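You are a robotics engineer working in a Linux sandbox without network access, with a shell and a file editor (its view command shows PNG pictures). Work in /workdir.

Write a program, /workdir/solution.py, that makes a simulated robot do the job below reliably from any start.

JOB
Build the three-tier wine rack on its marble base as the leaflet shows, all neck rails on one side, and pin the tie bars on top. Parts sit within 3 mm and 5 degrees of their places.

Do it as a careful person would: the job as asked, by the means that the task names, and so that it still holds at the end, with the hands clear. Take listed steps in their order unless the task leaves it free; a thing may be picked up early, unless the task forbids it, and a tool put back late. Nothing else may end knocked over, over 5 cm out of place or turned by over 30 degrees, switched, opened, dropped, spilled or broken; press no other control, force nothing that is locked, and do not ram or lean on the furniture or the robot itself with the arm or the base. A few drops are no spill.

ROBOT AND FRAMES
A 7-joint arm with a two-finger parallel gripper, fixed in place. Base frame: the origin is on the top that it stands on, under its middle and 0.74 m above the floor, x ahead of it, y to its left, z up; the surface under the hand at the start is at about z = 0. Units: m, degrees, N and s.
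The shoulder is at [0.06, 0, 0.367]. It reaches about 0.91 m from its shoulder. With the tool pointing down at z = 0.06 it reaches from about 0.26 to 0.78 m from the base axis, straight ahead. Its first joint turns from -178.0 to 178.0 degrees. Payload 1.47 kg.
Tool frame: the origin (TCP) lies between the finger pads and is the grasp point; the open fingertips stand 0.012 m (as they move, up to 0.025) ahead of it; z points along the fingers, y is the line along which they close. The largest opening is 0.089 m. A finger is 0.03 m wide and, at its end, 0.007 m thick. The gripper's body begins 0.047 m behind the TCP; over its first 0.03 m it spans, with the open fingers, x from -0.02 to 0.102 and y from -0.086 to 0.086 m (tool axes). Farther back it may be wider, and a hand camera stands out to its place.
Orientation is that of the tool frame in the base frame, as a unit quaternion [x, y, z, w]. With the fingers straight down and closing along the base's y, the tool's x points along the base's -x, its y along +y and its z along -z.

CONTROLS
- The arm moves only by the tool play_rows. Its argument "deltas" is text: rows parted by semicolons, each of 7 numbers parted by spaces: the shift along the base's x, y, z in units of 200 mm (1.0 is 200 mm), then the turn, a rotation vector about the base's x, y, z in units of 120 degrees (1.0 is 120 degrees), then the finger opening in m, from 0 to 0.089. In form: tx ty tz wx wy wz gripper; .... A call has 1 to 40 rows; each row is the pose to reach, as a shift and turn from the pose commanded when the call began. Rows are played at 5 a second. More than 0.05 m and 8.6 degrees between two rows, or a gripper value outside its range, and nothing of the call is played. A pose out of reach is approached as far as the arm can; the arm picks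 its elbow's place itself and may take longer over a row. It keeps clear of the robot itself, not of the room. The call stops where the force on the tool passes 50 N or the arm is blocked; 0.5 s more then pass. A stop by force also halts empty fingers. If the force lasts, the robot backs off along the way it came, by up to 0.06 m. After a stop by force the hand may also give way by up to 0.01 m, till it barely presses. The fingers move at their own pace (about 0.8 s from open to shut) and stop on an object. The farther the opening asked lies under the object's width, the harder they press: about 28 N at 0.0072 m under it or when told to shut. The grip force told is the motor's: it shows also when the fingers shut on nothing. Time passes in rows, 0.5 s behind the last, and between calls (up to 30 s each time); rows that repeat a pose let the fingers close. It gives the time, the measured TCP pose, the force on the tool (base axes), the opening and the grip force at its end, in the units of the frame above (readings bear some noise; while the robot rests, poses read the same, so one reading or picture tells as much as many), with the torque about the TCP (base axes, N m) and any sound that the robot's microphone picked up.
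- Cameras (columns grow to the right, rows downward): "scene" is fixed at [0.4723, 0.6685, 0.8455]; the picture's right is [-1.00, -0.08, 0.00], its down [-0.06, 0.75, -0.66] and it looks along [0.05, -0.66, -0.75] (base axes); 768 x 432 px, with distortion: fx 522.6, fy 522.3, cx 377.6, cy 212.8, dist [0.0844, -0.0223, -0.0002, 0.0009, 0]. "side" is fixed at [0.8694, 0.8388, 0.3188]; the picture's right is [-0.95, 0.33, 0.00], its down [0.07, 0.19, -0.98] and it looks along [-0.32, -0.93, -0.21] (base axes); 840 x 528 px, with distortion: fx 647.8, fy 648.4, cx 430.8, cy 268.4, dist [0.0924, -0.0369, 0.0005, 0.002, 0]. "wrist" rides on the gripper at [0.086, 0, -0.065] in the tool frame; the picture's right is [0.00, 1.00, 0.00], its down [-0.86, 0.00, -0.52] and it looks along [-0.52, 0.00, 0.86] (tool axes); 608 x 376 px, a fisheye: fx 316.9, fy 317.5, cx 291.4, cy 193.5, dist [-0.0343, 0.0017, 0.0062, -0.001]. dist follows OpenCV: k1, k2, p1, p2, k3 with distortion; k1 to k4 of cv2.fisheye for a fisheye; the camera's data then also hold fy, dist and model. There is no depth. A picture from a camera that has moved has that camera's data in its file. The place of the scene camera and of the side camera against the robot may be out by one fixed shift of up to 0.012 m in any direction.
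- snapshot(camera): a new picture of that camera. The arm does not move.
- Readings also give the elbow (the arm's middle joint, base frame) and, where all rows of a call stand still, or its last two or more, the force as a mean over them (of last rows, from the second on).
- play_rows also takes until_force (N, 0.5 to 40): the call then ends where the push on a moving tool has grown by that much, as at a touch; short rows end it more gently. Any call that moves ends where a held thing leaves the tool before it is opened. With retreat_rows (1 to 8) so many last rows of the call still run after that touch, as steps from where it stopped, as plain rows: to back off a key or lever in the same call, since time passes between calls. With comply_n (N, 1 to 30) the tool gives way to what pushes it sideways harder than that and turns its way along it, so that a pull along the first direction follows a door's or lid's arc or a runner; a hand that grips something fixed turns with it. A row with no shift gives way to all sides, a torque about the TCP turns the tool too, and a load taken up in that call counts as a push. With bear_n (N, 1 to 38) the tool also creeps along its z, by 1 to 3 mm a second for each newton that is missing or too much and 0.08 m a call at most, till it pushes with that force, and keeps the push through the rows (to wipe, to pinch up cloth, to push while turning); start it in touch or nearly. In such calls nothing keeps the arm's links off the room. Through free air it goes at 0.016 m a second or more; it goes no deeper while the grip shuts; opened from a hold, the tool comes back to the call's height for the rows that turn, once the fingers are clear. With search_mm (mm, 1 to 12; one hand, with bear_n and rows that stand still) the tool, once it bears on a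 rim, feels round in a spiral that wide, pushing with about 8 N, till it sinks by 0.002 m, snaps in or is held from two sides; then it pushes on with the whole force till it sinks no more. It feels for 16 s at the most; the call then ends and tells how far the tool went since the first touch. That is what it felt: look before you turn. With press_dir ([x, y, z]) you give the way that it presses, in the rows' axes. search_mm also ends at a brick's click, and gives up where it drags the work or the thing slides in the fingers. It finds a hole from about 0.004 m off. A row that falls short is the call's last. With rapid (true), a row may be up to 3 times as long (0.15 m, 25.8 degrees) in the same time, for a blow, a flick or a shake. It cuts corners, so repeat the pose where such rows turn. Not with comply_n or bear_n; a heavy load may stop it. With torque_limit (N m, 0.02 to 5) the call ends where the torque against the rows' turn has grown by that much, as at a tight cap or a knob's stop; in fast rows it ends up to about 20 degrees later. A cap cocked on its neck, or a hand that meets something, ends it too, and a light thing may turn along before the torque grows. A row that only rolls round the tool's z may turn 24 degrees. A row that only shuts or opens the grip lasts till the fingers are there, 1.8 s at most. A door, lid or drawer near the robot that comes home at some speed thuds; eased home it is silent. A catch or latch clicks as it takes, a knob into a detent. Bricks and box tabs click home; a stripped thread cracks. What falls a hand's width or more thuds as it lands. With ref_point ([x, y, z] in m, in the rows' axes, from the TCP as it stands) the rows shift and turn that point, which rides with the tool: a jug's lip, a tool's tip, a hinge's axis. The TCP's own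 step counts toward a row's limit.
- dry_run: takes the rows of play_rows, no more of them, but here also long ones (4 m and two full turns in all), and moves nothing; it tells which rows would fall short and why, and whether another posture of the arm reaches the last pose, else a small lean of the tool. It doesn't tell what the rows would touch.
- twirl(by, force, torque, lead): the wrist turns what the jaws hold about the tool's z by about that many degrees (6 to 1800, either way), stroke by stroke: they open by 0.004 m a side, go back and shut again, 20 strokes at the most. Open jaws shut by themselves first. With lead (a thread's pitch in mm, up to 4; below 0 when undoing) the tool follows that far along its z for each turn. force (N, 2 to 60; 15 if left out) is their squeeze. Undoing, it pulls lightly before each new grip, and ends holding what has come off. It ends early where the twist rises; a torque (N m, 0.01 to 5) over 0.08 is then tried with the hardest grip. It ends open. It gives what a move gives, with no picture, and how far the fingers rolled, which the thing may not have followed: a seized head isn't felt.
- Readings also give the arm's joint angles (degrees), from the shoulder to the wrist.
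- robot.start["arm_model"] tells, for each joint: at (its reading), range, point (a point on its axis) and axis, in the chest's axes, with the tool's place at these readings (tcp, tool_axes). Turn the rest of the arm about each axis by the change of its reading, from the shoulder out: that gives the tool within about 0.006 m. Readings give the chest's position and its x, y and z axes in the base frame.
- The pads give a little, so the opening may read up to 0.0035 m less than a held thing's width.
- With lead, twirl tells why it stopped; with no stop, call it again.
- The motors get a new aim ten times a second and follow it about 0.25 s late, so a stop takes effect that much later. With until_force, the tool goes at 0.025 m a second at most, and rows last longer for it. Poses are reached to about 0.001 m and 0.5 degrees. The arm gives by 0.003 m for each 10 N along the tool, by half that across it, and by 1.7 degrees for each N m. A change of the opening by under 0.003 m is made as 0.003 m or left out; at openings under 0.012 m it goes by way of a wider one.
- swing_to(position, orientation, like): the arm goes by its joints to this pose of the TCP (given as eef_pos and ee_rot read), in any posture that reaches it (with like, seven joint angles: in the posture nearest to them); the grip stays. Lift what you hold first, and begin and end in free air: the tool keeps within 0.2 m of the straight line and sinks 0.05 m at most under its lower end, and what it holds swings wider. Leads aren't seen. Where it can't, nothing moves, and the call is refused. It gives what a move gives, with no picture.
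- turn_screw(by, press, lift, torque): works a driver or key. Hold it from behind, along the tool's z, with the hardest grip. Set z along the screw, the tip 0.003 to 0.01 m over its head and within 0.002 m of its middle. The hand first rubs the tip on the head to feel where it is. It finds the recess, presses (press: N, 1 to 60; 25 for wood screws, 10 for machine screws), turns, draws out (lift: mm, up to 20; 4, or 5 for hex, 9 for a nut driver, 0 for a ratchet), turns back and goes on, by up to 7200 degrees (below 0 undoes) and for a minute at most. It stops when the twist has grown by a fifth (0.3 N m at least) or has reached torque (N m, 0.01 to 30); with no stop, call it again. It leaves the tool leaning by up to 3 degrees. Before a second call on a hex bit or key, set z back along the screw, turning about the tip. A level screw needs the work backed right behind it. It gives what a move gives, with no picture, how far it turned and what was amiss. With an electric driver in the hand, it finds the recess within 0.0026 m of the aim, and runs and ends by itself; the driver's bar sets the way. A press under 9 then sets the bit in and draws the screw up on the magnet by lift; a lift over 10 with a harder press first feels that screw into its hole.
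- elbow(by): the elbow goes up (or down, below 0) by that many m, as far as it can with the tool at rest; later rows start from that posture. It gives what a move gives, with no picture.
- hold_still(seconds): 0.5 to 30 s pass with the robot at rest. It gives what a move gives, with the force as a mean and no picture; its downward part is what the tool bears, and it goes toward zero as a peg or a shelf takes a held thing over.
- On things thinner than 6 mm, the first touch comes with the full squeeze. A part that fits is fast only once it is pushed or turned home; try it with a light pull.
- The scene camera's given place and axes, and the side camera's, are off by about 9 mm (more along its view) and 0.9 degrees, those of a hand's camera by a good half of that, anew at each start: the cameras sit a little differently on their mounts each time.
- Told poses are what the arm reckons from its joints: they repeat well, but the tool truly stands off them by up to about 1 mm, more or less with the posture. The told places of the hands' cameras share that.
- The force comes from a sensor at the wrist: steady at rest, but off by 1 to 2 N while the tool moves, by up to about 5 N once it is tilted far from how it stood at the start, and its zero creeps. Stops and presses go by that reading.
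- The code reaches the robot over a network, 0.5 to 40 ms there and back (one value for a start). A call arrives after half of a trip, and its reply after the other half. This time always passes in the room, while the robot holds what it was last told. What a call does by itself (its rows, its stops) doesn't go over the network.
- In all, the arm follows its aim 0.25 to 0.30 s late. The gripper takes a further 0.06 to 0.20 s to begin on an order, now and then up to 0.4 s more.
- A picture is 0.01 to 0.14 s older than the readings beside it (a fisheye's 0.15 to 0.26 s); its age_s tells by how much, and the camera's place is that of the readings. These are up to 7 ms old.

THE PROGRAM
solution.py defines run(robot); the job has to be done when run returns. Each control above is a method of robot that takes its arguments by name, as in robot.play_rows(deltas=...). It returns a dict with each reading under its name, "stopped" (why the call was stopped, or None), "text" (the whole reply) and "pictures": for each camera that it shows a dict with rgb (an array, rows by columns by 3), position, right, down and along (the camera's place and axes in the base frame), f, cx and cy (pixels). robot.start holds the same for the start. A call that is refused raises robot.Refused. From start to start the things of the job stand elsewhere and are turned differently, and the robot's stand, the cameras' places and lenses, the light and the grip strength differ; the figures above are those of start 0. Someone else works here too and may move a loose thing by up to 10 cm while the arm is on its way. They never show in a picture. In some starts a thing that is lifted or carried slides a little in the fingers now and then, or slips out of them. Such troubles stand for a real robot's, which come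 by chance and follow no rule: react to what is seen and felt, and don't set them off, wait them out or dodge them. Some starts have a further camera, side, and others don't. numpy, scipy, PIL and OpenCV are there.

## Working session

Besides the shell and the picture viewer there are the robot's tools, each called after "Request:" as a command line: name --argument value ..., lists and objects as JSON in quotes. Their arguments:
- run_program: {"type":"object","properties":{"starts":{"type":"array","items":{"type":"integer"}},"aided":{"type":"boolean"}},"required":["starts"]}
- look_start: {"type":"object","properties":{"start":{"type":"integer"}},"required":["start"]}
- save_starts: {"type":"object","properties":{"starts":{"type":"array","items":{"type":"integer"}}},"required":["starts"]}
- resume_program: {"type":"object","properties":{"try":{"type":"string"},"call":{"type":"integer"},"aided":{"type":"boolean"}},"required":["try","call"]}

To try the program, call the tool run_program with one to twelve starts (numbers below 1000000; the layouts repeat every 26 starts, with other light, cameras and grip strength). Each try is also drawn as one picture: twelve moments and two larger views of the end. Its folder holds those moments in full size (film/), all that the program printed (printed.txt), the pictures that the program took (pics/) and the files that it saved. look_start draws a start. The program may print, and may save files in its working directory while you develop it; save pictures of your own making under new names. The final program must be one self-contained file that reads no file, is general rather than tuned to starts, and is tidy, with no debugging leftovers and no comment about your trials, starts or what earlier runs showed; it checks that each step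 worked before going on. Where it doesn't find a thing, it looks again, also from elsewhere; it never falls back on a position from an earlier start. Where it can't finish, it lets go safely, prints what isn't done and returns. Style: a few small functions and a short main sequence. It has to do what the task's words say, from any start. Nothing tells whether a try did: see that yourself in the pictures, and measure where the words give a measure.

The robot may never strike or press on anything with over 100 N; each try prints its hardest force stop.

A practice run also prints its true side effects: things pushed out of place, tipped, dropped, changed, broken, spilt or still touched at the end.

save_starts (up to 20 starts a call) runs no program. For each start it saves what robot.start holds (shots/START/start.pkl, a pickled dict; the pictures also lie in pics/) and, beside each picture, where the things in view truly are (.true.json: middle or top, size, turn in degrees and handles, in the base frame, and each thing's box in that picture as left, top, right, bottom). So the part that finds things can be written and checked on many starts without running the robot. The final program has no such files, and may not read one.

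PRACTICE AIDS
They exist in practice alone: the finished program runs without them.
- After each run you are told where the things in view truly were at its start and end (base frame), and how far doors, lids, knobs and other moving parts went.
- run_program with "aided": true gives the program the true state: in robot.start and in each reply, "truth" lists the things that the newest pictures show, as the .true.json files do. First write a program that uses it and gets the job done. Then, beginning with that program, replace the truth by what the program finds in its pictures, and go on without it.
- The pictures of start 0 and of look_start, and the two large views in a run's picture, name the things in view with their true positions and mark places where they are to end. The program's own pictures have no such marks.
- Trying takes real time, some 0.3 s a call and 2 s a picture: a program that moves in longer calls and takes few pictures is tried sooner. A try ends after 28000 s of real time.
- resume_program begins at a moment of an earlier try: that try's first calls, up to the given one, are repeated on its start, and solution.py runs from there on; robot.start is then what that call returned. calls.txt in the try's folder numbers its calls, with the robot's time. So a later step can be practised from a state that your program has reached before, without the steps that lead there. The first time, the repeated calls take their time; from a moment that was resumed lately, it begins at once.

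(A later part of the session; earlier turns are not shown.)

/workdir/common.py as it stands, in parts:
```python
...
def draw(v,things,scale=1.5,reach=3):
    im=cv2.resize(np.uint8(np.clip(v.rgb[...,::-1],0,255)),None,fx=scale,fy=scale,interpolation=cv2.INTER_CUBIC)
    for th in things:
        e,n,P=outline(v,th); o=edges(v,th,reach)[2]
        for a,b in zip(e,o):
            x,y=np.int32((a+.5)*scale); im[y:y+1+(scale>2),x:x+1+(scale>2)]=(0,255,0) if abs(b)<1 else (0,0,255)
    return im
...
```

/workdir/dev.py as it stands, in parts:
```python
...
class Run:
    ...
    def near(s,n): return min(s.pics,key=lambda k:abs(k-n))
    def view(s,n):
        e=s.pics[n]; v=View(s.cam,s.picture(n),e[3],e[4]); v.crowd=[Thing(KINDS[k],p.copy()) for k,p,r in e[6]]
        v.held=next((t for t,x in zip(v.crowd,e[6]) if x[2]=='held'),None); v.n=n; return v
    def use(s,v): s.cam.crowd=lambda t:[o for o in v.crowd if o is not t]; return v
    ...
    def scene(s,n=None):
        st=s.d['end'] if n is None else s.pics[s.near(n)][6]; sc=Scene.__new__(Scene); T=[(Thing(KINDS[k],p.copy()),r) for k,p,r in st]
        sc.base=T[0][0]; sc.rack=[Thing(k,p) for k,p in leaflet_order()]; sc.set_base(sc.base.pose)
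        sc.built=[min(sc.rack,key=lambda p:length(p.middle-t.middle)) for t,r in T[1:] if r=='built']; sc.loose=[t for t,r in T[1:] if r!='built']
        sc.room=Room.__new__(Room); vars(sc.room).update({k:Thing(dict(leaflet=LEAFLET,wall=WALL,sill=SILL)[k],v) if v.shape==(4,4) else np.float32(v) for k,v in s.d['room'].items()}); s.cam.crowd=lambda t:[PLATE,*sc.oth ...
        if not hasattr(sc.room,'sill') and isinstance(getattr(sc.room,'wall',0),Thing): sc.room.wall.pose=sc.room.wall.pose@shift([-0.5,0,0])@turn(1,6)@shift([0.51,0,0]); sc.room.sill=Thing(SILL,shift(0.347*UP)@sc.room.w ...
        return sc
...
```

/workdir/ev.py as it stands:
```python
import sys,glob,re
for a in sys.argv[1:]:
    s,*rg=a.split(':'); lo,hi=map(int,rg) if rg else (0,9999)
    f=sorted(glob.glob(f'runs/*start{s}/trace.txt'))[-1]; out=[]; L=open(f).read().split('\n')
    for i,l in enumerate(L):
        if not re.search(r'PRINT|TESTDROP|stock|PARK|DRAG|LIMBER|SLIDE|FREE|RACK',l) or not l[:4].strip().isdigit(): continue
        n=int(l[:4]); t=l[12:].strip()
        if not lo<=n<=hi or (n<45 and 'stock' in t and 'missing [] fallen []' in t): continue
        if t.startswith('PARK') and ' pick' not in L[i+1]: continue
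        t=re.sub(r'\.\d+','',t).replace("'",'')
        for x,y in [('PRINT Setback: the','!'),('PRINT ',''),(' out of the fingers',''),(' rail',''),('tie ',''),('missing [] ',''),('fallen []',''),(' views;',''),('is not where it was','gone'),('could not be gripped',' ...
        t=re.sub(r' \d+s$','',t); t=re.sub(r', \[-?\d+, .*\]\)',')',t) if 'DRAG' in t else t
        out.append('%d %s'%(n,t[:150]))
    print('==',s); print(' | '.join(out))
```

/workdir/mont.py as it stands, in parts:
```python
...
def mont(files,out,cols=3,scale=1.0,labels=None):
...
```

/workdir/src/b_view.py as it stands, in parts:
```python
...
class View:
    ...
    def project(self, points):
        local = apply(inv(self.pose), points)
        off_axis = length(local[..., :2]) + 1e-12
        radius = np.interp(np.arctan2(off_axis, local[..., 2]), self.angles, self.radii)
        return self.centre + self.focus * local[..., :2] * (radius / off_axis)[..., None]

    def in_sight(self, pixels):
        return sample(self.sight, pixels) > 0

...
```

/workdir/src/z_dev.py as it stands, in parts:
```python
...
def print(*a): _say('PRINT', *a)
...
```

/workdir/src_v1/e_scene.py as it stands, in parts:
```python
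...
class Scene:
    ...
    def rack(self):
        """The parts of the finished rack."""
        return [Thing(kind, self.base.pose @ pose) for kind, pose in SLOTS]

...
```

Request:
run_program --starts '[322,323,324,325,326,327,328,329,330,331,332,333]'

```text
start 322: the program ran to its end; ended at 1451 s after 606 calls; force stops 0; side effects: none; picture: runs/029_start322/film.png
truly, at the start (base frame, m): marble base middle [0.496, -0.146, 0.018], turned 112.0 degrees; neck rail middle [0.616, 0.114, 0.02], turned 30.0 degrees; belly rail middle [0.794, -0.211, 0.02], turned -171.0 degrees; rack post middle [0.35, -0.289, 0.053], turned -175.0 degrees; rack post middle [0.298, -0.293, 0.053], turned -175.0 degrees; rack post middle [0.246, -0.298, 0.053], turned -175.0 degrees; rack post middle [0.194, -0.302, 0.053], turned -175.0 degrees; neck rail middle [0.804, -0.037, 0.02], turned -163.0 degrees; belly rail middle [0.85, -0.242, 0.02], turned -170.0 degrees; rack post middle [0.354, -0.34, 0.053], turned -175.0 degrees; rack post middle [0.303, -0.345, 0.053], turned -175.0 degrees; rack post middle [0.251, -0.35, 0.053], turned -175.0 degrees; rack post middle [0.199, -0.354, 0.053], turned -175.0 degrees; neck rail middle [0.814, -0.125, 0.02], turned 174.0 degrees; belly rail middle [0.701, -0.329, 0.02], turned 16.0 degrees; tie bar middle [0.276, -0.077, 0.007], turned -171.0 degrees
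truly, at the end (base frame, m): marble base middle [0.496, -0.146, 0.018], turned 112.0 degrees; neck rail middle [0.445, -0.167, 0.04], turned -68.0 degrees; belly rail middle [0.547, -0.125, 0.244], turned -68.0 degrees; rack post middle [0.483, -0.261, 0.091], turned 136.0 degrees; rack post middle [0.407, -0.072, 0.091], turned -143.0 degrees; rack post middle [0.407, -0.073, 0.193], turned -143.0 degrees; rack post middle [0.509, -0.031, 0.193], turned -113.0 degrees; neck rail middle [0.445, -0.167, 0.142], turned 112.0 degrees; belly rail middle [0.547, -0.126, 0.142], turned 112.0 degrees; rack post middle [0.509, -0.031, 0.091], turned 13.0 degrees; rack post middle [0.584, -0.22, 0.091], turned -159.0 degrees; rack post middle [0.483, -0.262, 0.193], turned -173.0 degrees; rack post middle [0.585, -0.221, 0.193], turned -127.0 degrees; neck rail middle [0.445, -0.167, 0.244], turned 112.0 degrees; belly rail middle [0.546, -0.126, 0.04], turned -68.0 degrees; tie bar middle [0.458, -0.051, 0.271], turned -158.0 degrees
built 20 calls 606 setbacks 5

start 323: the program ran to its end; ended at 1449 s after 593 calls; force stops 0; side effects: none; picture: runs/029_start323/film.png
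truly, at the start (base frame, m): marble base middle [0.403, -0.124, 0.018], turned 2.0 degrees; neck rail middle [0.729, -0.034, 0.02], turned 44.0 degrees; belly rail middle [0.752, -0.288, 0.02], turned -180.0 degrees; rack post middle [0.256, -0.438, 0.053], turned 167.0 degrees; rack post middle [0.205, -0.426, 0.053], turned 167.0 degrees; rack post middle [0.155, -0.414, 0.053], turned 167.0 degrees; rack post middle [0.104, -0.402, 0.053], turned 167.0 degrees; neck rail middle [0.738, -0.168, 0.02], turned 176.0 degrees; belly rail middle [0.716, -0.338, 0.02], turned -175.0 degrees; rack post middle [0.244, -0.488, 0.053], turned 167.0 degrees; rack post middle [0.193, -0.476, 0.053], turned 167.0 degrees; rack post middle [0.143, -0.465, 0.053], turned 167.0 degrees; rack post middle [0.092, -0.453, 0.053], turned 167.0 degrees; neck rail middle [0.692, -0.241, 0.02], turned -177.0 degrees; belly rail middle [0.788, -0.411, 0.02], turned 172.0 degrees; tie bar middle [0.137, -0.152, 0.007], turned 173.0 degrees
truly, at the end (base frame, m): marble base middle [0.403, -0.124, 0.018], turned 2.0 degrees; neck rail middle [0.402, -0.069, 0.244], turned 3.0 degrees; belly rail middle [0.405, -0.179, 0.04], turned -178.0 degrees; rack post middle [0.303, -0.183, 0.091], turned -178.0 degrees; rack post middle [0.503, -0.065, 0.091], turned -147.0 degrees; rack post middle [0.299, -0.073, 0.193], turned -148.0 degrees; rack post middle [0.303, -0.183, 0.193], turned -147.0 degrees; neck rail middle [0.401, -0.07, 0.142], turned -178.0 degrees; belly rail middle [0.405, -0.179, 0.244], turned -178.0 degrees; rack post middle [0.299, -0.073, 0.091], turned -147.0 degrees; rack post middle [0.507, -0.175, 0.091], turned -163.0 degrees; rack post middle [0.503,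 -0.065, 0.193], turned -148.0 degrees; rack post middle [0.508, -0.175, 0.193], turned -128.0 degrees; neck rail middle [0.401, -0.069, 0.04], turned -178.0 degrees; belly rail middle [0.405, -0.179, 0.142], turned -178.0 degrees; tie bar middle [0.302, -0.127, 0.271], turned 92.0 degrees
built 20 calls 593 setbacks 6

start 324: the program ran to its end; ended at 1218 s after 533 calls; force stops 0; side effects: none; picture: runs/029_start324/film.png
truly, at the start (base frame, m): marble base middle [0.468, -0.126, 0.018], turned -172.0 degrees; neck rail middle [0.715, 0.039, 0.02], turned -16.0 degrees; belly rail middle [0.769, -0.163, 0.02], turned -175.0 degrees; rack post middle [0.287, -0.297, 0.053], turned -154.0 degrees; rack post middle [0.241, -0.32, 0.053], turned -154.0 degrees; rack post middle [0.194, -0.343, 0.053], turned -154.0 degrees; rack post middle [0.147, -0.366, 0.053], turned -154.0 degrees; neck rail middle [0.789, -0.058, 0.02], turned -176.0 degrees; belly rail middle [0.776, -0.226, 0.02], turned 180.0 degrees; rack post middle [0.31, -0.343, 0.053], turned -154.0 degrees; rack post middle [0.264, -0.366, 0.053], turned -154.0 degrees; rack post middle [0.217, -0.389, 0.053], turned -154.0 degrees; rack post middle [0.171, -0.413, 0.053], turned -154.0 degrees; neck rail middle [0.789, -0.105, 0.02], turned -172.0 degrees; belly rail middle [0.684, -0.309, 0.02], turned 2.0 degrees; tie bar middle [0.353, 0.049, 0.007], turned -113.0 degrees
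truly, at the end (base frame, m): marble base middle [0.468, -0.126, 0.018], turned -172.0 degrees; neck rail middle [0.461, -0.072, 0.244], turned 8.0 degrees; belly rail middle [0.476, -0.181, 0.244], turned 8.0 degrees; rack post middle [0.577, -0.168, 0.193], turned 92.0 degrees; rack post middle [0.562, -0.059, 0.193], turned -98.0 degrees; rack post middle [0.374, -0.195, 0.193], turned -83.0 degrees; rack post middle [0.562, -0.059, 0.091], turned -52.0 degrees; neck rail middle [0.461, -0.072, 0.04], turned -172.0 degrees; belly rail middle [0.476, -0.18, 0.04], turned -172.0 degrees; rack post middle [0.375, -0.194, 0.091], turned -173.0 degrees; rack post middle [0.36, -0.085, 0.193], turned -122.0 degrees; rack post middle [0.577, -0.168, 0.091], turned -68.0 degrees; rack post middle [0.36, -0.085, 0.091], turned -67.0 degrees; neck rail middle [0.461, -0.072, 0.142], turned -173.0 degrees; belly rail middle [0.476, -0.181, 0.142], turned 8.0 degrees; tie bar middle [0.57, -0.113, 0.271], turned -83.0 degrees
built 20 calls 533 setbacks 5

start 325: the program ran to its end; ended at 1286 s after 578 calls; force stops 0; side effects: none; picture: runs/029_start325/film.png
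truly, at the start (base frame, m): marble base middle [0.425, -0.038, 0.018], turned 86.0 degrees; neck rail middle [0.676, -0.078, 0.02], turned 10.0 degrees; belly rail middle [0.769, -0.248, 0.02], turned -175.0 degrees; rack post middle [0.35, -0.31, 0.053], turned -174.0 degrees; rack post middle [0.298, -0.315, 0.053], turned -174.0 degrees; rack post middle [0.246, -0.321, 0.053], turned -174.0 degrees; rack post middle [0.194, -0.327, 0.053], turned -174.0 degrees; neck rail middle [0.751, -0.131, 0.02], turned -171.0 degrees; belly rail middle [0.508, -0.354, 0.02], turned 135.0 degrees; rack post middle [0.355, -0.361, 0.053], turned -174.0 degrees; rack post middle [0.304, -0.367, 0.053], turned -174.0 degrees; rack post middle [0.252, -0.373, 0.053], turned -174.0 degrees; rack post middle [0.2, -0.378, 0.053], turned -174.0 degrees; neck rail middle [0.751, -0.18, 0.02], turned -175.0 degrees; belly rail middle [0.797, -0.33, 0.02], turned -169.0 degrees; tie bar middle [0.25, -0.042, 0.007], turned 131.0 degrees
truly, at the end (base frame, m): marble base middle [0.425, -0.038, 0.018], turned 86.0 degrees; neck rail middle [0.37, -0.034, 0.04], turned -94.0 degrees; belly rail middle [0.48, -0.041, 0.04], turned -94.0 degrees; rack post middle [0.362, -0.135, 0.091], turned -154.0 degrees; rack post middle [0.487, 0.061, 0.091], turned -124.0 degrees; rack post middle [0.378, 0.069, 0.193], turned -124.0 degrees; rack post middle [0.487, 0.061, 0.193], turned -94.0 degrees; neck rail middle [0.37, -0.033, 0.142], turned 86.0 degrees; belly rail middle [0.48, -0.041, 0.142], turned -94.0 degrees; rack post middle [0.473, -0.143, 0.091], turned -154.0 degrees; rack post middle [0.378, 0.069, 0.091], turned -124.0 degrees; rack post middle [0.362, -0.134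, 0.193], turned -155.0 degrees; rack post middle [0.472, -0.143, 0.193], turned -123.0 degrees; neck rail middle [0.37, -0.033, 0.244], turned 86.0 degrees; belly rail middle [0.48, -0.041, 0.244], turned 86.0 degrees; tie bar middle [0.418, -0.138, 0.271], turned -4.0 degrees
built 20 calls 578 setbacks 4

start 326: the program ran to its end; ended at 3433 s after 1274 calls; force stops 0; side effects: none; picture: runs/029_start326/film.png
truly, at the start (base frame, m): marble base middle [0.414, -0.256, 0.018], turned 179.0 degrees; neck rail middle [0.598, -0.019, 0.02], turned 157.0 degrees; belly rail middle [0.399, -0.426, 0.02], turned -19.0 degrees; rack post middle [0.225, -0.348, 0.053], turned 179.0 degrees; rack post middle [0.173, -0.347, 0.053], turned 179.0 degrees; rack post middle [0.121, -0.346, 0.053], turned 179.0 degrees; rack post middle [0.069, -0.345, 0.053], turned 179.0 degrees; neck rail middle [0.717, -0.158, 0.02], turned 163.0 degrees; belly rail middle [0.661, -0.396, 0.02], turned 173.0 degrees; rack post middle [0.224, -0.4, 0.053], turned 179.0 degrees; rack post middle [0.172, -0.399, 0.053], turned 179.0 degrees; rack post middle [0.12, -0.398, 0.053], turned 179.0 degrees; rack post middle [0.068, -0.396, 0.053], turned 179.0 degrees; neck rail middle [0.725, -0.327, 0.02], turned -171.0 degrees; belly rail middle [0.697, -0.454, 0.02], turned -178.0 degrees; tie bar middle [0.126, -0.185, 0.007], turned 155.0 degrees
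truly, at the end (base frame, m): marble base middle [0.414, -0.256, 0.018], turned 179.0 degrees; neck rail middle [0.415, -0.201, 0.142], turned 179.0 degrees; belly rail middle [0.414, -0.311, 0.142], turned -1.0 degrees; rack post middle [0.312, -0.309, 0.091], turned 179.0 degrees; rack post middle [0.311, -0.31, 0.193], turned -163.0 degrees; rack post middle [0.517, -0.202, 0.193], turned -166.0 degrees; rack post middle [0.516, -0.313, 0.193], turned -121.0 degrees; neck rail middle [0.416, -0.201, 0.244], turned 179.0 degrees; belly rail middle [0.413, -0.311, 0.04], turned 179.0 degrees; rack post middle [0.313, -0.199, 0.091], turned 107.0 degrees; rack post middle [0.313, -0.199, 0.193], turned 178.0 degrees; rack post middle [0.518, -0.203, 0.091], turned -75.0 degrees; rack post middle [0.516, -0.313, 0.091], turned -121.0 degrees; neck rail middle [0.415, -0.201, 0.04], turned 179.0 degrees; belly rail middle [0.414, -0.311, 0.244], turned -1.0 degrees; tie bar middle [0.516, -0.258, 0.271], turned 89.0 degrees
built 20 calls 1274 setbacks 9

start 327: the program ran to its end; ended at 1575 s after 675 calls; force stops 0; side effects: none; picture: runs/029_start327/film.png
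truly, at the start (base frame, m): marble base middle [0.483, -0.059, 0.018], turned 81.0 degrees; neck rail middle [0.74, 0.013, 0.02], turned 177.0 degrees; belly rail middle [0.847, -0.22, 0.02], turned 175.0 degrees; rack post middle [0.34, -0.292, 0.053], turned -177.0 degrees; rack post middle [0.288, -0.295, 0.053], turned -177.0 degrees; rack post middle [0.236, -0.298, 0.053], turned -177.0 degrees; rack post middle [0.184, -0.301, 0.053], turned -177.0 degrees; neck rail middle [0.726, -0.138, 0.02], turned -162.0 degrees; belly rail middle [0.811, -0.357, 0.02], turned -173.0 degrees; rack post middle [0.343, -0.344, 0.053], turned -177.0 degrees; rack post middle [0.291, -0.347, 0.053], turned -177.0 degrees; rack post middle [0.239, -0.35, 0.053], turned -177.0 degrees; rack post middle [0.187, -0.353, 0.053], turned -177.0 degrees; neck rail middle [0.529, -0.316, 0.02], turned 28.0 degrees; belly rail middle [0.509, -0.506, 0.02], turned 147.0 degrees; tie bar middle [0.299, -0.084, 0.007], turned -43.0 degrees
truly, at the end (base frame, m): marble base middle [0.483, -0.059, 0.018], turned 81.0 degrees; neck rail middle [0.429, -0.05, 0.04], turned -99.0 degrees; belly rail middle [0.538, -0.067, 0.142], turned 81.0 degrees; rack post middle [0.522, -0.168, 0.091], turned -159.0 degrees; rack post middle [0.553, 0.034, 0.091], turned -129.0 degrees; rack post middle [0.445, 0.05, 0.193], turned -129.0 degrees; rack post middle [0.553, 0.033, 0.193], turned 43.0 degrees; neck rail middle [0.429, -0.051, 0.142], turned -99.0 degrees; belly rail middle [0.538, -0.067, 0.244], turned -98.0 degrees; rack post middle [0.414, -0.151, 0.091], turned -159.0 degrees; rack post middle [0.445, 0.05, 0.091], turned -129.0 degrees; rack post middle [0.414, -0.152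, 0.193], turned -158.0 degrees; rack post middle [0.522, -0.167, 0.193], turned -129.0 degrees; neck rail middle [0.429, -0.051, 0.244], turned 81.0 degrees; belly rail middle [0.538, -0.067, 0.04], turned -99.0 degrees; tie bar middle [0.498, 0.042, 0.271], turned -8.0 degrees
built 20 calls 675 setbacks 7

start 328: the program ran to its end; ended at 1161 s after 508 calls; force stops 0; side effects: none; picture: runs/029_start328/film.png
truly, at the start (base frame, m): marble base middle [0.463, -0.253, 0.018], turned 174.0 degrees; neck rail middle [0.737, -0.171, 0.02], turned 172.0 degrees; belly rail middle [0.739, -0.305, 0.02], turned -179.0 degrees; rack post middle [0.288, -0.312, 0.053], turned 176.0 degrees; rack post middle [0.236, -0.309, 0.053], turned 176.0 degrees; rack post middle [0.185, -0.306, 0.053], turned 176.0 degrees; rack post middle [0.133, -0.303, 0.053], turned 176.0 degrees; neck rail middle [0.612, -0.006, 0.02], turned 16.0 degrees; belly rail middle [0.761, -0.373, 0.02], turned 169.0 degrees; rack post middle [0.285, -0.364, 0.053], turned 176.0 degrees; rack post middle [0.233, -0.361, 0.053], turned 176.0 degrees; rack post middle [0.181, -0.358, 0.053], turned 176.0 degrees; rack post middle [0.129, -0.355, 0.053], turned 176.0 degrees; neck rail middle [0.825, -0.237, 0.02], turned -1.0 degrees; belly rail middle [0.749, -0.427, 0.02], turned 176.0 degrees; tie bar middle [0.22, -0.52, 0.007], turned 171.0 degrees
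truly, at the end (base frame, m): marble base middle [0.463, -0.253, 0.018], turned 174.0 degrees; neck rail middle [0.458, -0.308, 0.142], turned 174.0 degrees; belly rail middle [0.469, -0.199, 0.04], turned 174.0 degrees; rack post middle [0.56, -0.319, 0.091], turned -171.0 degrees; rack post middle [0.367, -0.188, 0.091], turned -171.0 degrees; rack post middle [0.357, -0.297, 0.193], turned 174.0 degrees; rack post middle [0.367, -0.189, 0.193], turned -140.0 degrees; neck rail middle [0.458, -0.307, 0.244], turned -6.0 degrees; belly rail middle [0.469, -0.199, 0.142], turned 174.0 degrees; rack post middle [0.57, -0.209, 0.091], turned -45.0 degrees; rack post middle [0.356, -0.297, 0.091], turned 174.0 degrees; rack post middle [0.559, -0.318, 0.193], turned -171.0 degrees; rack post middle [0.57, -0.209, 0.193], turned -126.0 degrees; neck rail middle [0.458, -0.308, 0.04], turned -6.0 degrees; belly rail middle [0.469, -0.199, 0.244], turned 174.0 degrees; tie bar middle [0.565, -0.263, 0.271], turned 84.0 degrees
built 20 calls 508 setbacks 3

start 329: the program ran to its end; ended at 1465 s after 625 calls; force stops 0; side effects: none; picture: runs/029_start329/film.png
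truly, at the start (base frame, m): marble base middle [0.451, -0.104, 0.018], turned -85.0 degrees; neck rail middle [0.765, 0.068, 0.02], turned 9.0 degrees; belly rail middle [0.847, -0.261, 0.02], turned -168.0 degrees; rack post middle [0.334, -0.303, 0.053], turned -174.0 degrees; rack post middle [0.283, -0.309, 0.053], turned -174.0 degrees; rack post middle [0.231, -0.315, 0.053], turned -174.0 degrees; rack post middle [0.179, -0.321, 0.053], turned -174.0 degrees; neck rail middle [0.814, -0.067, 0.02], turned 172.0 degrees; belly rail middle [0.581, -0.408, 0.02], turned 85.0 degrees; rack post middle [0.34, -0.355, 0.053], turned -174.0 degrees; rack post middle [0.288, -0.361, 0.053], turned -174.0 degrees; rack post middle [0.237, -0.367, 0.053], turned -174.0 degrees; rack post middle [0.185, -0.372, 0.053], turned -174.0 degrees; neck rail middle [0.838, -0.161, 0.02], turned -178.0 degrees; belly rail middle [0.762, -0.332, 0.02], turned -177.0 degrees; tie bar middle [0.624, -0.101, 0.007], turned 99.0 degrees
truly, at the end (base frame, m): marble base middle [0.451, -0.104, 0.018], turned -85.0 degrees; neck rail middle [0.396, -0.109, 0.04], turned -85.0 degrees; belly rail middle [0.506, -0.1, 0.244], turned -85.0 degrees; rack post middle [0.405, -0.211, 0.091], turned -160.0 degrees; rack post middle [0.498, 0.001, 0.091], turned -130.0 degrees; rack post middle [0.387, -0.007, 0.193], turned -131.0 degrees; rack post middle [0.497, 0.002, 0.193], turned -99.0 degrees; neck rail middle [0.396, -0.109, 0.244], turned 95.0 degrees; belly rail middle [0.506, -0.1, 0.142], turned 95.0 degrees; rack post middle [0.515, -0.202, 0.091], turned -162.0 degrees; rack post middle [0.388, -0.008, 0.091], turned -131.0 degrees; rack post middle [0.405, -0.211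, 0.193], turned -160.0 degrees; rack post middle [0.514, -0.201, 0.193], turned -130.0 degrees; neck rail middle [0.396, -0.11, 0.142], turned 95.0 degrees; belly rail middle [0.506, -0.1, 0.04], turned 95.0 degrees; tie bar middle [0.442, -0.003, 0.271], turned -174.0 degrees
built 20 calls 625 setbacks 5

start 330: the program ran to its end; ended at 2130 s after 827 calls; force stops 0; side effects: none; picture: runs/029_start330/film.png
truly, at the start (base frame, m): marble base middle [0.453, -0.459, 0.018], turned -84.0 degrees; neck rail middle [0.724, -0.147, 0.02], turned 18.0 degrees; belly rail middle [0.793, -0.28, 0.02], turned 179.0 degrees; rack post middle [0.309, -0.258, 0.053], turned 177.0 degrees; rack post middle [0.257, -0.255, 0.053], turned 177.0 degrees; rack post middle [0.205, -0.253, 0.053], turned 177.0 degrees; rack post middle [0.153, -0.25, 0.053], turned 177.0 degrees; neck rail middle [0.547, -0.092, 0.02], turned -99.0 degrees; belly rail middle [0.761, -0.32, 0.02], turned 180.0 degrees; rack post middle [0.306, -0.31, 0.053], turned 177.0 degrees; rack post middle [0.254, -0.307, 0.053], turned 177.0 degrees; rack post middle [0.202, -0.305, 0.053], turned 177.0 degrees; rack post middle [0.15, -0.302, 0.053], turned 177.0 degrees; neck rail middle [0.717, -0.234, 0.02], turned -179.0 degrees; belly rail middle [0.699, -0.371, 0.02], turned -2.0 degrees; tie bar middle [0.294, -0.062, 0.007], turned 93.0 degrees
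truly, at the end (base frame, m): marble base middle [0.452, -0.459, 0.018], turned -84.0 degrees; neck rail middle [0.397, -0.465, 0.04], turned -84.0 degrees; belly rail middle [0.507, -0.453, 0.244], turned 96.0 degrees; rack post middle [0.518, -0.554, 0.091], turned -99.0 degrees; rack post middle [0.496, -0.351, 0.091], turned -174.0 degrees; rack post middle [0.517, -0.554, 0.193], turned 125.0 degrees; rack post middle [0.497, -0.352, 0.193], turned -158.0 degrees; neck rail middle [0.397, -0.464, 0.244], turned -84.0 degrees; belly rail middle [0.507, -0.453, 0.142], turned 96.0 degrees; rack post middle [0.408, -0.566, 0.091], turned -159.0 degrees; rack post middle [0.387, -0.364, 0.091], turned 171.0 degrees; rack post middle [0.408, -0.566, 0.193], turned -144.0 degrees; rack post middle [0.387, -0.363, 0.193], turned -158.0 degrees; neck rail middle [0.398, -0.465, 0.142], turned 96.0 degrees; belly rail middle [0.507, -0.453, 0.04], turned -84.0 degrees; tie bar middle [0.462, -0.56, 0.271], turned 6.0 degrees
built 20 calls 827 setbacks 12

start 331: the program ran to its end; ended at 1608 s after 631 calls; force stops 0; side effects: none; picture: runs/029_start331/film.png
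truly, at the start (base frame, m): marble base middle [0.448, -0.448, 0.018], turned 15.0 degrees; neck rail middle [0.545, 0.126, 0.02], turned -137.0 degrees; belly rail middle [0.729, -0.145, 0.02], turned -176.0 degrees; rack post middle [0.32, -0.241, 0.053], turned -173.0 degrees; rack post middle [0.268, -0.248, 0.053], turned -173.0 degrees; rack post middle [0.217, -0.255, 0.053], turned -173.0 degrees; rack post middle [0.165, -0.261, 0.053], turned -173.0 degrees; neck rail middle [0.762, 0.009, 0.02], turned -177.0 degrees; belly rail middle [0.785, -0.192, 0.02], turned -171.0 degrees; rack post middle [0.327, -0.293, 0.053], turned -173.0 degrees; rack post middle [0.275, -0.299, 0.053], turned -173.0 degrees; rack post middle [0.224, -0.306, 0.053], turned -173.0 degrees; rack post middle [0.172, -0.313, 0.053], turned -173.0 degrees; neck rail middle [0.706, -0.066, 0.02], turned -171.0 degrees; belly rail middle [0.813, -0.246, 0.02], turned -166.0 degrees; tie bar middle [0.396, -0.028, 0.007], turned -83.0 degrees
truly, at the end (base frame, m): marble base middle [0.448, -0.448, 0.018], turned 15.0 degrees; neck rail middle [0.434, -0.395, 0.04], turned -165.0 degrees; belly rail middle [0.463, -0.502, 0.244], turned -165.0 degrees; rack post middle [0.363, -0.528, 0.091], turned -135.0 degrees; rack post middle [0.533, -0.369, 0.091], turned 180.0 degrees; rack post middle [0.364, -0.528, 0.193], turned -105.0 degrees; rack post middle [0.56, -0.475, 0.193], turned -30.0 degrees; neck rail middle [0.434, -0.396, 0.142], turned -165.0 degrees; belly rail middle [0.462, -0.502, 0.142], turned -165.0 degrees; rack post middle [0.336, -0.422, 0.091], turned 164.0 degrees; rack post middle [0.56, -0.476, 0.091], turned -150.0 degrees; rack post middle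 [0.335, -0.422, 0.193], turned 165.0 degrees; rack post middle [0.532, -0.37, 0.193], turned -150.0 degrees; neck rail middle [0.433, -0.395, 0.244], turned 15.0 degrees; belly rail middle [0.462, -0.502, 0.04], turned -165.0 degrees; tie bar middle [0.546, -0.422, 0.271], turned -75.0 degrees
built 20 calls 631 setbacks 4

start 332: the program ran to its end; ended at 1460 s after 604 calls; force stops 0; side effects: none; picture: runs/029_start332/film.png
truly, at the start (base frame, m): marble base middle [0.28, 0.401, 0.018], turned -91.0 degrees; neck rail middle [0.094, 0.693, 0.02], turned -34.0 degrees; belly rail middle [0.378, 0.68, 0.02], turned -88.0 degrees; rack post middle [0.33, 0.17, 0.053], turned -83.0 degrees; rack post middle [0.336, 0.119, 0.053], turned -83.0 degrees; rack post middle [0.343, 0.067, 0.053], turned -83.0 degrees; rack post middle [0.349, 0.015, 0.053], turned -83.0 degrees; neck rail middle [0.256, 0.678, 0.02], turned -94.0 degrees; belly rail middle [0.428, 0.707, 0.02], turned -88.0 degrees; rack post middle [0.382, 0.176, 0.053], turned -83.0 degrees; rack post middle [0.388, 0.125, 0.053], turned -83.0 degrees; rack post middle [0.394, 0.073, 0.053], turned -83.0 degrees; rack post middle [0.4, 0.021, 0.053], turned -83.0 degrees; neck rail middle [0.314, 0.706, 0.02], turned -90.0 degrees; belly rail middle [0.475, 0.572, 0.02], turned -94.0 degrees; tie bar middle [0.121, 0.479, 0.007], turned -129.0 degrees
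truly, at the end (base frame, m): marble base middle [0.28, 0.401, 0.018], turned -91.0 degrees; neck rail middle [0.226, 0.401, 0.244], turned -90.0 degrees; belly rail middle [0.336, 0.4, 0.04], turned -91.0 degrees; rack post middle [0.335, 0.298, 0.091], turned -91.0 degrees; rack post middle [0.337, 0.502, 0.091], turned -75.0 degrees; rack post middle [0.227, 0.503, 0.193], turned -61.0 degrees; rack post middle [0.336, 0.502, 0.193], turned -30.0 degrees; neck rail middle [0.226, 0.401, 0.04], turned -91.0 degrees; belly rail middle [0.335, 0.4, 0.244], turned 90.0 degrees; rack post middle [0.225, 0.299, 0.091], turned -76.0 degrees; rack post middle [0.227, 0.503, 0.091], turned -61.0 degrees; rack post middle [0.225, 0.299, 0.193], turned -76.0 degrees; rack post middle [0.335, 0.298, 0.193], turned -54.0 degrees; neck rail middle [0.226, 0.402, 0.142], turned 89.0 degrees; belly rail middle [0.335, 0.4, 0.142], turned -91.0 degrees; tie bar middle [0.281, 0.502, 0.271], turned 179.0 degrees
built 20 calls 604 setbacks 5

start 333: the program ran to its end; ended at 1471 s after 599 calls; force stops 0; side effects: none; picture: runs/029_start333/film.png
truly, at the start (base frame, m): marble base middle [0.487, -0.231, 0.018], turned 76.0 degrees; neck rail middle [0.628, -0.141, 0.02], turned 92.0 degrees; belly rail middle [0.832, -0.167, 0.02], turned 176.0 degrees; rack post middle [0.317, -0.205, 0.053], turned -172.0 degrees; rack post middle [0.265, -0.213, 0.053], turned -172.0 degrees; rack post middle [0.214, -0.22, 0.053], turned -172.0 degrees; rack post middle [0.162, -0.228, 0.053], turned -172.0 degrees; neck rail middle [0.762, 0.074, 0.02], turned 158.0 degrees; belly rail middle [0.805, -0.227, 0.02], turned -173.0 degrees; rack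 post middle [0.324, -0.257, 0.053], turned -172.0 degrees; rack post middle [0.273, -0.264, 0.053], turned -172.0 degrees; rack post middle [0.221, -0.272, 0.053], turned -172.0 degrees; rack post middle [0.17, -0.279, 0.053], turned -172.0 degrees; neck rail middle [0.825, -0.107, 0.02], turned 179.0 degrees; belly rail middle [0.803, -0.279, 0.02], turned -177.0 degrees; tie bar middle [0.365, 0.134, 0.007], turned 165.0 degrees
truly, at the end (base frame, m): marble base middle [0.487, -0.231, 0.018], turned 76.0 degrees; neck rail middle [0.433, -0.218, 0.04], turned 76.0 degrees; belly rail middle [0.54, -0.244, 0.142], turned 76.0 degrees; rack post middle [0.514, -0.343, 0.091], turned 180.0 degrees; rack post middle [0.565, -0.145, 0.091], turned -149.0 degrees; rack post middle [0.458, -0.118, 0.193], turned -149.0 degrees; rack post middle [0.565, -0.145, 0.193], turned -118.0 degrees; neck rail middle [0.434, -0.217, 0.142], turned -104.0 degrees; belly rail middle [0.54, -0.244, 0.04], turned 76.0 degrees; rack post middle [0.408, -0.316, 0.091], turned -179.0 degrees; rack post middle [0.458, -0.119, 0.091], turned -148.0 degrees; rack post middle [0.409, -0.316, 0.193], turned -179.0 degrees; rack post middle [0.515, -0.343, 0.193], turned -149.0 degrees; neck rail middle [0.433, -0.216, 0.244], turned -104.0 degrees; belly rail middle [0.54, -0.244, 0.244], turned 76.0 degrees; tie bar middle [0.512, -0.131, 0.271], turned 166.0 degrees
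built 20 calls 599 setbacks 6
```

```bash
cd /workdir; cp -r src src_v7; python3 ev.py 326 330; for s in 322 323 324 325 327 328 329 331 332 333; do echo -n "$s: "; grep -E 'Setback|LIMBER|RACK' runs/029_start$s/trace.txt | grep -v slipped | awk '{$2="";print}' | sed 's/PRINT Setback: //' | cut -c1-60 | tr '\n' '|'; echo; done; python3 -c "
import cv2; print(cv2.imread('runs/029_start322/film.png').shape, cv2.imread(sorted(__import__('glob').glob('runs/029_start322/film/*'))[-1]).shape)"
cat > ends.py <<'E'
from dev import *
I=[];Lb=[]
for s in map(int,sys.argv[1:]):
    r=Run(s); n=sorted(r.pics)[-2]; v=r.use(r.view(n)); sc=r.scene()
    best=max((r.view(k) for k in sorted(r.pics)[-3:]),key=lambda v:sum(v.in_sight(v.project(p.points)).mean() for p in sc.rack[14:]))
    I.append(cv2.resize(draw(best,[],1),None,fx=0.75,fy=0.75,interpolation=cv2.INTER_AREA)); Lb.append(s)
mont(I,'v/a.png',4,labels=Lb)
E
python3 ends.py $(seq 322 333)
```

```text
== 326
38 SLIDE (8 0 3) 0 deg | 59 PARK belly (697 -453 20) | 89 ! post is not seen in its place. | 98 RACK 3 -> [1] | 98 stock 3 [(post, (320 -271 31))] | 116 PARK post (320 -271 31) | 130 PARK post (375 -545 11) | 255 DROP post b (-159 -50 199) | 257 ! post slipped. | 266 stock 3 [(post, (268 -246 11)), (pin, (244 -260 8))] | 266 DRAG post (268 -246 11) ((-58 15 0)) | 279 stock 3 [(post, (265 -244 11)), (pin, (243 -263 8))] | 279 DRAG post (265 -244 11) ((-58 15 0)) | 293 stock 3 [(pin, (243 -263 8)), (post, (265 -244 11))] | 293 DRAG post (265 -244 11) ((-58 15 0)) | 307 stock 3 [(pin, (243 -263 8)), (post, (265 -244 11))] | 307 DRAG post (265 -244 11) ((-58 15 0)) | 323 stock 3 [(post, (256 -239 11)), (pin, (242 -260 8))] | 323 DRAG post (256 -239 11) ((-30 52 0)) | 338 stock 3 [(pin, (242 -260 8)), (post, (256 -239 11))] | 338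 DRAG post (256 -239 11) ((-30 52 0)) | 352 stock 3 [(pin, (242 -260 8)), (post, (239 -214 11))] | 352 PARK post (239 -214 11) | 367 PARK post (275 -484 11) | 385 PARK post (226 -295 53) | 399 take down 8 | 399 PARK belly (413 -310 142) | 413 DRAG pin (242 -260 8) None | 413 take down 7 | 413 PARK neck (415 -200 142) | 427 DRAG pin (242 -260 8) None | 427 take down 6 | 427 PARK post (515 -312 91) | 441 DRAG pin (242 -260 8) None | 441 take down 5 | 441 PARK post (517 -202 91) | 457 PARK post (226 -295 53) | 471 DRAG pin (242 -260 8) ((-15 58 0)) | 484 stock 3 [(pin, (235 -248 11))] | 484 PARK pin (235 -248 11) | 494 SLIDE (-3 0 3) 0 deg | 499 PARK pin (375 -545 8) | 509 DROP pin b (-187 -202 122) | 511 ! pin slipped. | 518 stock 3 missing [post] [(pin, (224 -453 8))] | 535 stock 10 [(pin, (224 -453 8))] | 535 PARK post (303 -211 105) | 539 ! post gone. | 550 stock 3 [(pin, (224 -453 8))] | 550 PARK pin (224 -453 8) | 567 PARK pin (375 -545 8) | 624 DROP neck b (211 58 194) | 626 ! neck slipped. | 635 stock 3  | 672 ! post gone. | 685 stock 3 missing [post]  | 701 stock 10 [(post, (231 -374 54))] | 717 ! post is not seen in its place. | 729 RACK 9 -> [0, 1, 2, 3, 4, 5, 7] | 729 stock 3 [(neck, (421 -204 65)), (post, (380 -285 31))] | 729 PARK neck (421 -204 65) | 735 ! neck gone. | 749 stock 3 [(post, (379 -285 31)), (neck, (468 -95 11))] | 749 PARK neck (468 -95 11) | 766 PARK neck (350 -502 11) | 782 PARK neck (635 -256 11) | 799 PARK neck (275 -484 118) | 819 DRAG post (379 -285 31) None | 819 take down 7 | 819 PARK belly (413 -310 142) | 834 DRAG post (379 -285 31) ((58 15 0)) | 847 RACK 6 -> [0, 1, 3, 4, 5] | 847 stock 3 [(post, (423 -271 31)), (post, (308 -139 17))] | 847 PARK post (308 -139 17) | 861 PARK post (375 -545 11) | 873 ! pin gone. | 873 FREE HAND | 890 stock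 3 [(post, (423 -271 31)), (pin, (273 -128 8))] | 890 PARK pin (273 -128 8) | 905 PARK pin (375 -545 8) | 922 DRAG post (423 -271 31) None | 922 take down 5 | 922 PARK post (515 -312 91) | 938 PARK post (423 -271 31) | 954 PARK post (487 -44 11) | 1274 The wine rack is built and pinned.
== 330
136 DROP neck b (94 109 186) | 138 ! neck slipped. | 151 stock 3 [(neck, (298 -377 27))] | 151 PARK neck (298 -377 27) | 189 ! belly nogrip. | 198 stock 3 missing [neck]  | 217 stock 10 missing [neck]  | 223 ! belly nogrip. | 234 stock 3 missing [neck]  | 251 stock 10 missing [neck]  | 257 ! belly nogrip. | 266 stock 3 missing [neck]  | 285 stock 10 missing [neck]  | 291 ! belly nogrip. | 300 stock 3 missing [neck]  | 319 stock 10 missing [neck]  | 325 ! belly nogrip. | 334 stock 3 missing [neck]  | 351 stock 10 missing [neck]  | 357 ! belly nogrip. | 366 stock 3 missing [neck]  | 383 stock 10 missing [neck]  | 389 ! belly nogrip. | 398 stock 3 missing [neck]  | 417 stock 10 missing [neck]  | 417 PARK belly (795 -280 20) | 423 ! belly nogrip. | 434 stock 3 missing [neck]  | 453 stock 10 missing [neck]  | 453 PARK belly (712 -314 20) | 482 SLIDE (0 0 0) 1 deg | 493 ! belly does not go home. | 493 FREE HAND | 507 stock 3 [(neck, (449 -25 11))] | 507 PARK neck (449 -25 11) | 516 DROP neck b (374 -213 323) | 518 ! neck slipped. | 530 stock 3 [(neck, (555 -198 11))] | 530 PARK neck (555 -198 11) | 729 DROP pin b (148 219 139) | 731 ! pin slipped. | 738 stock 3 [(pin, (237 -239 30))] | 738 PARK pin (237 -239 30) | 827 The wine rack is built and pinned.
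322: 41  the neck rail could not be gripped.|193  the pin is not where it was.|
323: 92  LIMBER [-89.1, 27.0, 52.2, 142.6, 136.9, -48.5, -173.3]|124  the tie bar could not be gripped.|143  the tie bar could not be gripped.|162  the tie bar could not be gripped.|
324: 71  the belly rail could not be gripped.|
325: 95  the tie bar could not be gripped.|369  LIMBER [62.6, -13.7, -134.9, 130.1, -14.5, 40.9, -27.0]|
327: 89  the belly rail does not go home.|165  the belly rail does not go home.|188  the belly rail is not where it was.|417  the pin is not where it was.|
328: 
329: 341  the neck rail is not where it was.|378  the neck rail is not where it was.|442  LIMBER [136.3, -48.7, -146.5, 70.5, 20.5, 76.8, -108.6]|
331: 414  the pin is not where it was.|
332: 486  the pin is not where it was.|
333: 230  the neck rail is not where it was.|247  the neck rail is not where it was.|292  the neck rail is not seen in its place.|299  RACK 7 -> [0, 1, 2, 3, 4, 5]|
(1000, 1280, 3) (400, 640, 3)
```

View /workdir/v/a.png

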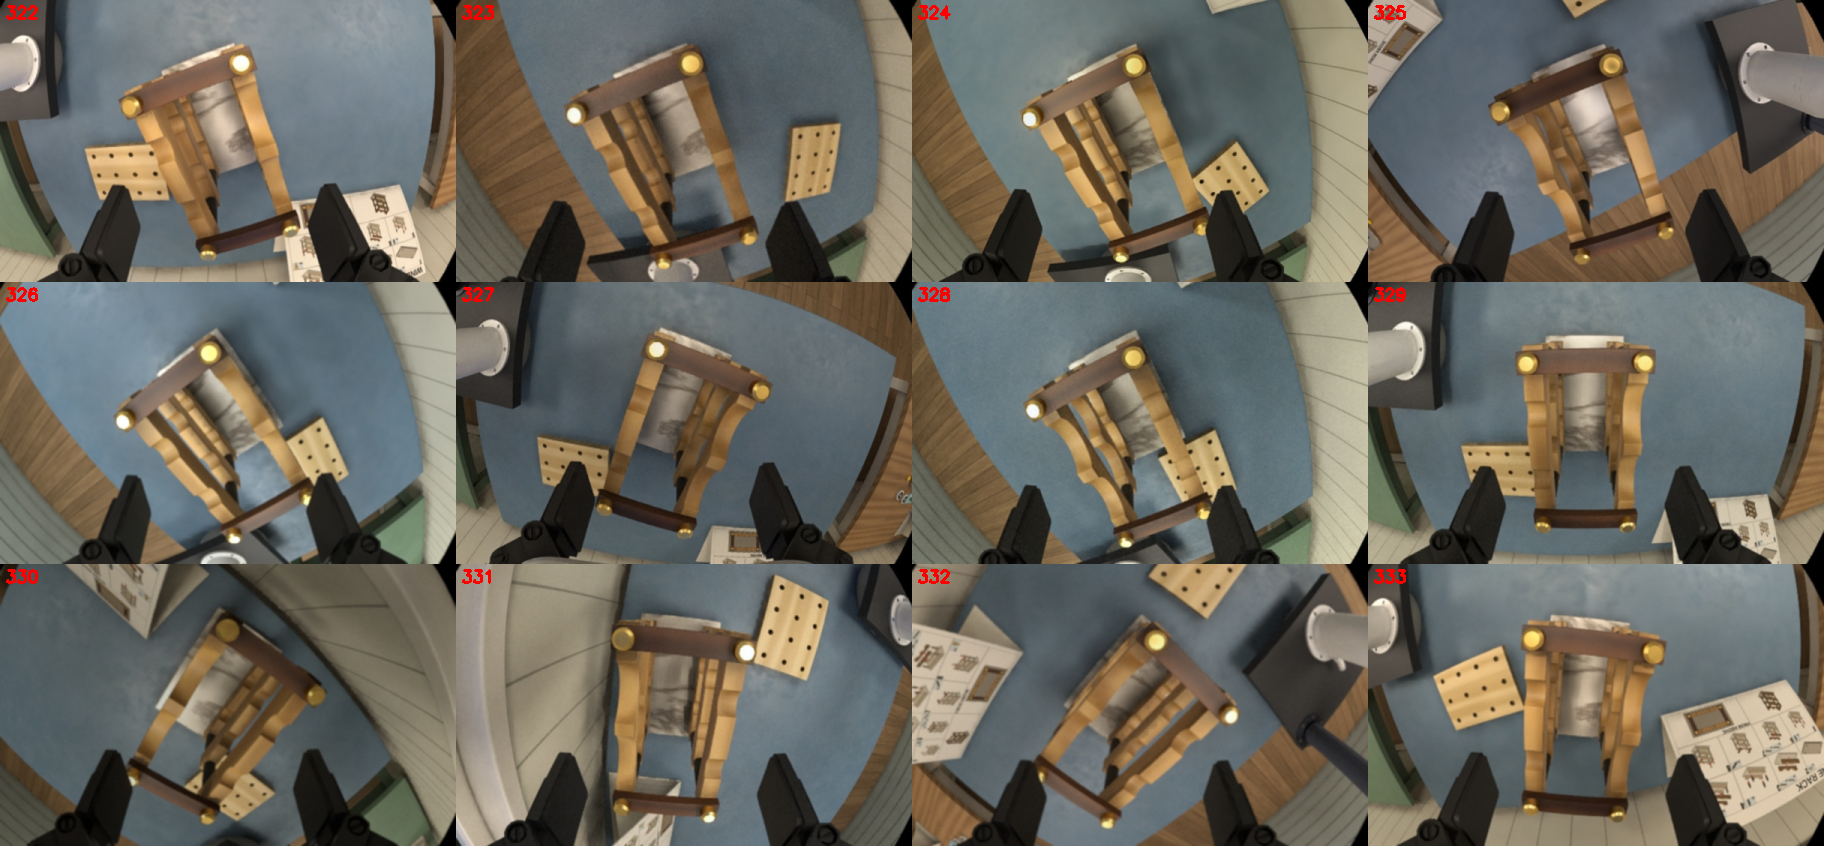

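```bash
cd /workdir; t(){ awk -v a=$2 -v b=$3 '$1>=a && $1<=b' runs/*_start$1/trace.txt | awk '{$2="";print}' | awk '{k=$1 $2 $3; c[k]++; if(c[k]<=2 || $2!="fit") print}' | cut -c1-170; echo; }; t 326 30 46; t 326 84 89; t 326 635 655; t 327 50 66; t 333 276 292; python3 - <<'E'
from dev import *
I=[];Lb=[]
for s,ns in ((326,(38,44,83,648,653,711)),(333,(285,292,297))):
    r=Run(s)
    for n in ns:
        n=r.near(n); v=r.use(r.view(n)); I.append(draw(v,v.crowd,1)); Lb.append('%d:%d'%(s,n))
mont(I,'v/a.png',3,labels=Lb)
E
```

```text
30  fit neck rail (-0.3 0.2 -0.1) [ 0. 0. -0.] m 0.98>0.98
34  place
38  fit neck rail HELD (2.5 -0.2 1.7) [-0. -0.7 0.2] m 0.55>0.74
38  fit neck rail HELD (2.0 -0.1 1.4) [-0.1 -0.7 0.2] m 0.80>0.90
38  SLIDE (8.1 0.1 3.7) 0.6 deg
38  fit marble base (-0.8 0.6 -0.3) [-0. 0. 0.] m 0.63>0.94
40  play_rows 15 (404.5 -200.8 60.0) F [-1.9, -0.4, 8.7] T [0.09, 0.06, 0.02] g 0.0219
40  let go; on base (0.5 54.1 41.9) gave (2.6 0.9 -3.1)
44  fit neck rail (0.3 0.4 -0.8) [ 0. 0.1 -0.2] m 0.42>0.52
44  fit neck rail (0.1 0.4 -0.7) [ 0.1 0.1 -0.2] m 0.43>0.53
44  INSTALL 1 belly rail cpu 19
44  pick belly rail (661.8 -395.3 20.0) up 1.00 cost 0.58 pitch 10 tip (-3.0 0.0 10.0) open 0.037 aside [] az -33 r 0.72 z 0.03 tw 26

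85  play_rows 15 (313.0 -198.3 117.2) F [0.2, 0.0, 0.0] T [0.0, 0.04, 0.01] g 0.0216
85  let go; on base (-102.7 54.9 89.2) gave (-0.1 0.3 -0.2)
89  fit post (0.0 0.0 0.0) [0. 0. 0.] m 0.00>0.00
89  PRINT Setback: the post is not seen in its place.

635  stock 3 views; missing [] fallen [] 1s
635  INSTALL 6 neck rail cpu 628
635  pick neck rail (633.1 -202.9 20.0) up 1.00 cost 0.19 pitch 0 tip (0.0 0.0 13.0) open 0.037 aside [] az -19 r 0.61 z 0.04 tw -34
639  fit neck rail (0.3 0.7 0.0) [-0. -0. 0.1] m 0.45>0.98
643  place
645  fit neck rail HELD (-0.2 0.2 0.1) [ 0.3 -0.2 0.1] m 0.49>0.97
645  fit marble base (-0.5 0.4 0.0) [-0. -0. 0.] m 0.67>0.67
647  play_rows 15 (415.5 -200.8 159.8) F [-0.6, -0.6, 3.8] T [0.12, 0.03, 0.05] g 0.0219
647  let go; on base (-0.1 54.3 141.8) gave (0.6 0.7 -1.8)
651  fit neck rail (0.1 0.8 0.1) [ 0.1 -0.2 0.1] m 0.21>0.92
651  INSTALL 7 belly rail cpu 629
651  pick belly rail (448.1 -430.1 20.0) up 1.00 cost 0.23 pitch 0 tip (0.0 -0.0 9.7) open 0.037 aside [] az -47 r 0.58 z 0.03 tw 44
654  fit belly rail (-0.0 1.1 -0.0) [0. 0. 0.] m 0.18>0.97

50  fit belly rail (-0.8 0.2 -0.5) [-0. 0. 0.] m 0.92>0.98
54  place
58  fit belly rail HELD (0.6 -0.8 -0.6) [ 0.3 0.1 -0.1] m 0.03>0.14
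58  fit belly rail HELD (0.1 -0.9 -1.5) [0.4 0.5 0.2] m 0.06>0.12
58  fit marble base (-0.4 -0.1 -0.2) [-0. -0. 0.1] m 0.84>0.84
60  play_rows 15 stopped in row 18: the force o (537.8 -76.1 67.3) F [-1.7, 0.0, 1.0] T [-0.04, -0.08, -0.06] g 0.0221
62  fit belly rail HELD (0.6 -0.5 -1.6) [0.2 0.5 0.1] m 0.11>0.12
62  fit belly rail HELD (0.3 -0.4 -1.9) [0.1 0.6 0.1] m 0.12>0.12
62  fit marble base (-0.4 -0.1 -0.2) [-0. -0. 0.] m 0.76>0.78
64  play_rows 15 stopped in row 18: the force o (536.9 -75.3 67.5) F [-1.4, 0.3, 0.7] T [-0.04, -0.06, -0.05] g 0.0221
66  fit belly rail HELD (0.6 -0.3 -1.3) [0.1 0.4 0.1] m 0.09>0.10
66  fit belly rail HELD (0.3 -0.5 -1.6) [0.1 0.5 0.2] m 0.06>0.13
66  fit marble base (-0.4 0.1 -0.3) [-0. 0. 0.1] m 0.77>0.77

276  INSTALL 6 neck rail cpu 229
276  pick neck rail (761.9 74.4 20.0) up 1.00 cost 0.45 pitch 10 tip (-3.0 0.0 13.3) open 0.037 aside [] az 6 r 0.70 z 0.04 tw -27
280  fit neck rail (-0.3 0.3 -0.0) [-0. 0. 0.1] m 0.96>0.98
284  place
286  fit neck rail HELD (0.5 0.9 -3.7) [ 0.1 0.9 -0.1] m 0.13>0.20
286  fit neck rail HELD (-0.1 1.4 -1.3) [-0. 0.4 -0.2] m 0.10>0.19
286  fit marble base (0.0 0.6 0.0) [-0. -0. 0.] m 0.87>0.87
288  play_rows 15 (432.7 -214.6 159.0) F [0.1, -1.1, 1.3] T [0.3, -0.07, -0.03] g 0.022
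288  let go; on base (0.8 56.3 141.1) gave (-0.3 0.5 -1.2)
292  fit neck rail (-0.0 -2.7 0.1) [-0.3 -0. -0.3] m 0.00>0.26
292  fit neck rail (-0.0 -2.6 0.1) [-0.3 -0. -0.4] m 0.00>0.24
292  PRINT Setback: the neck rail is not seen in its place.
```

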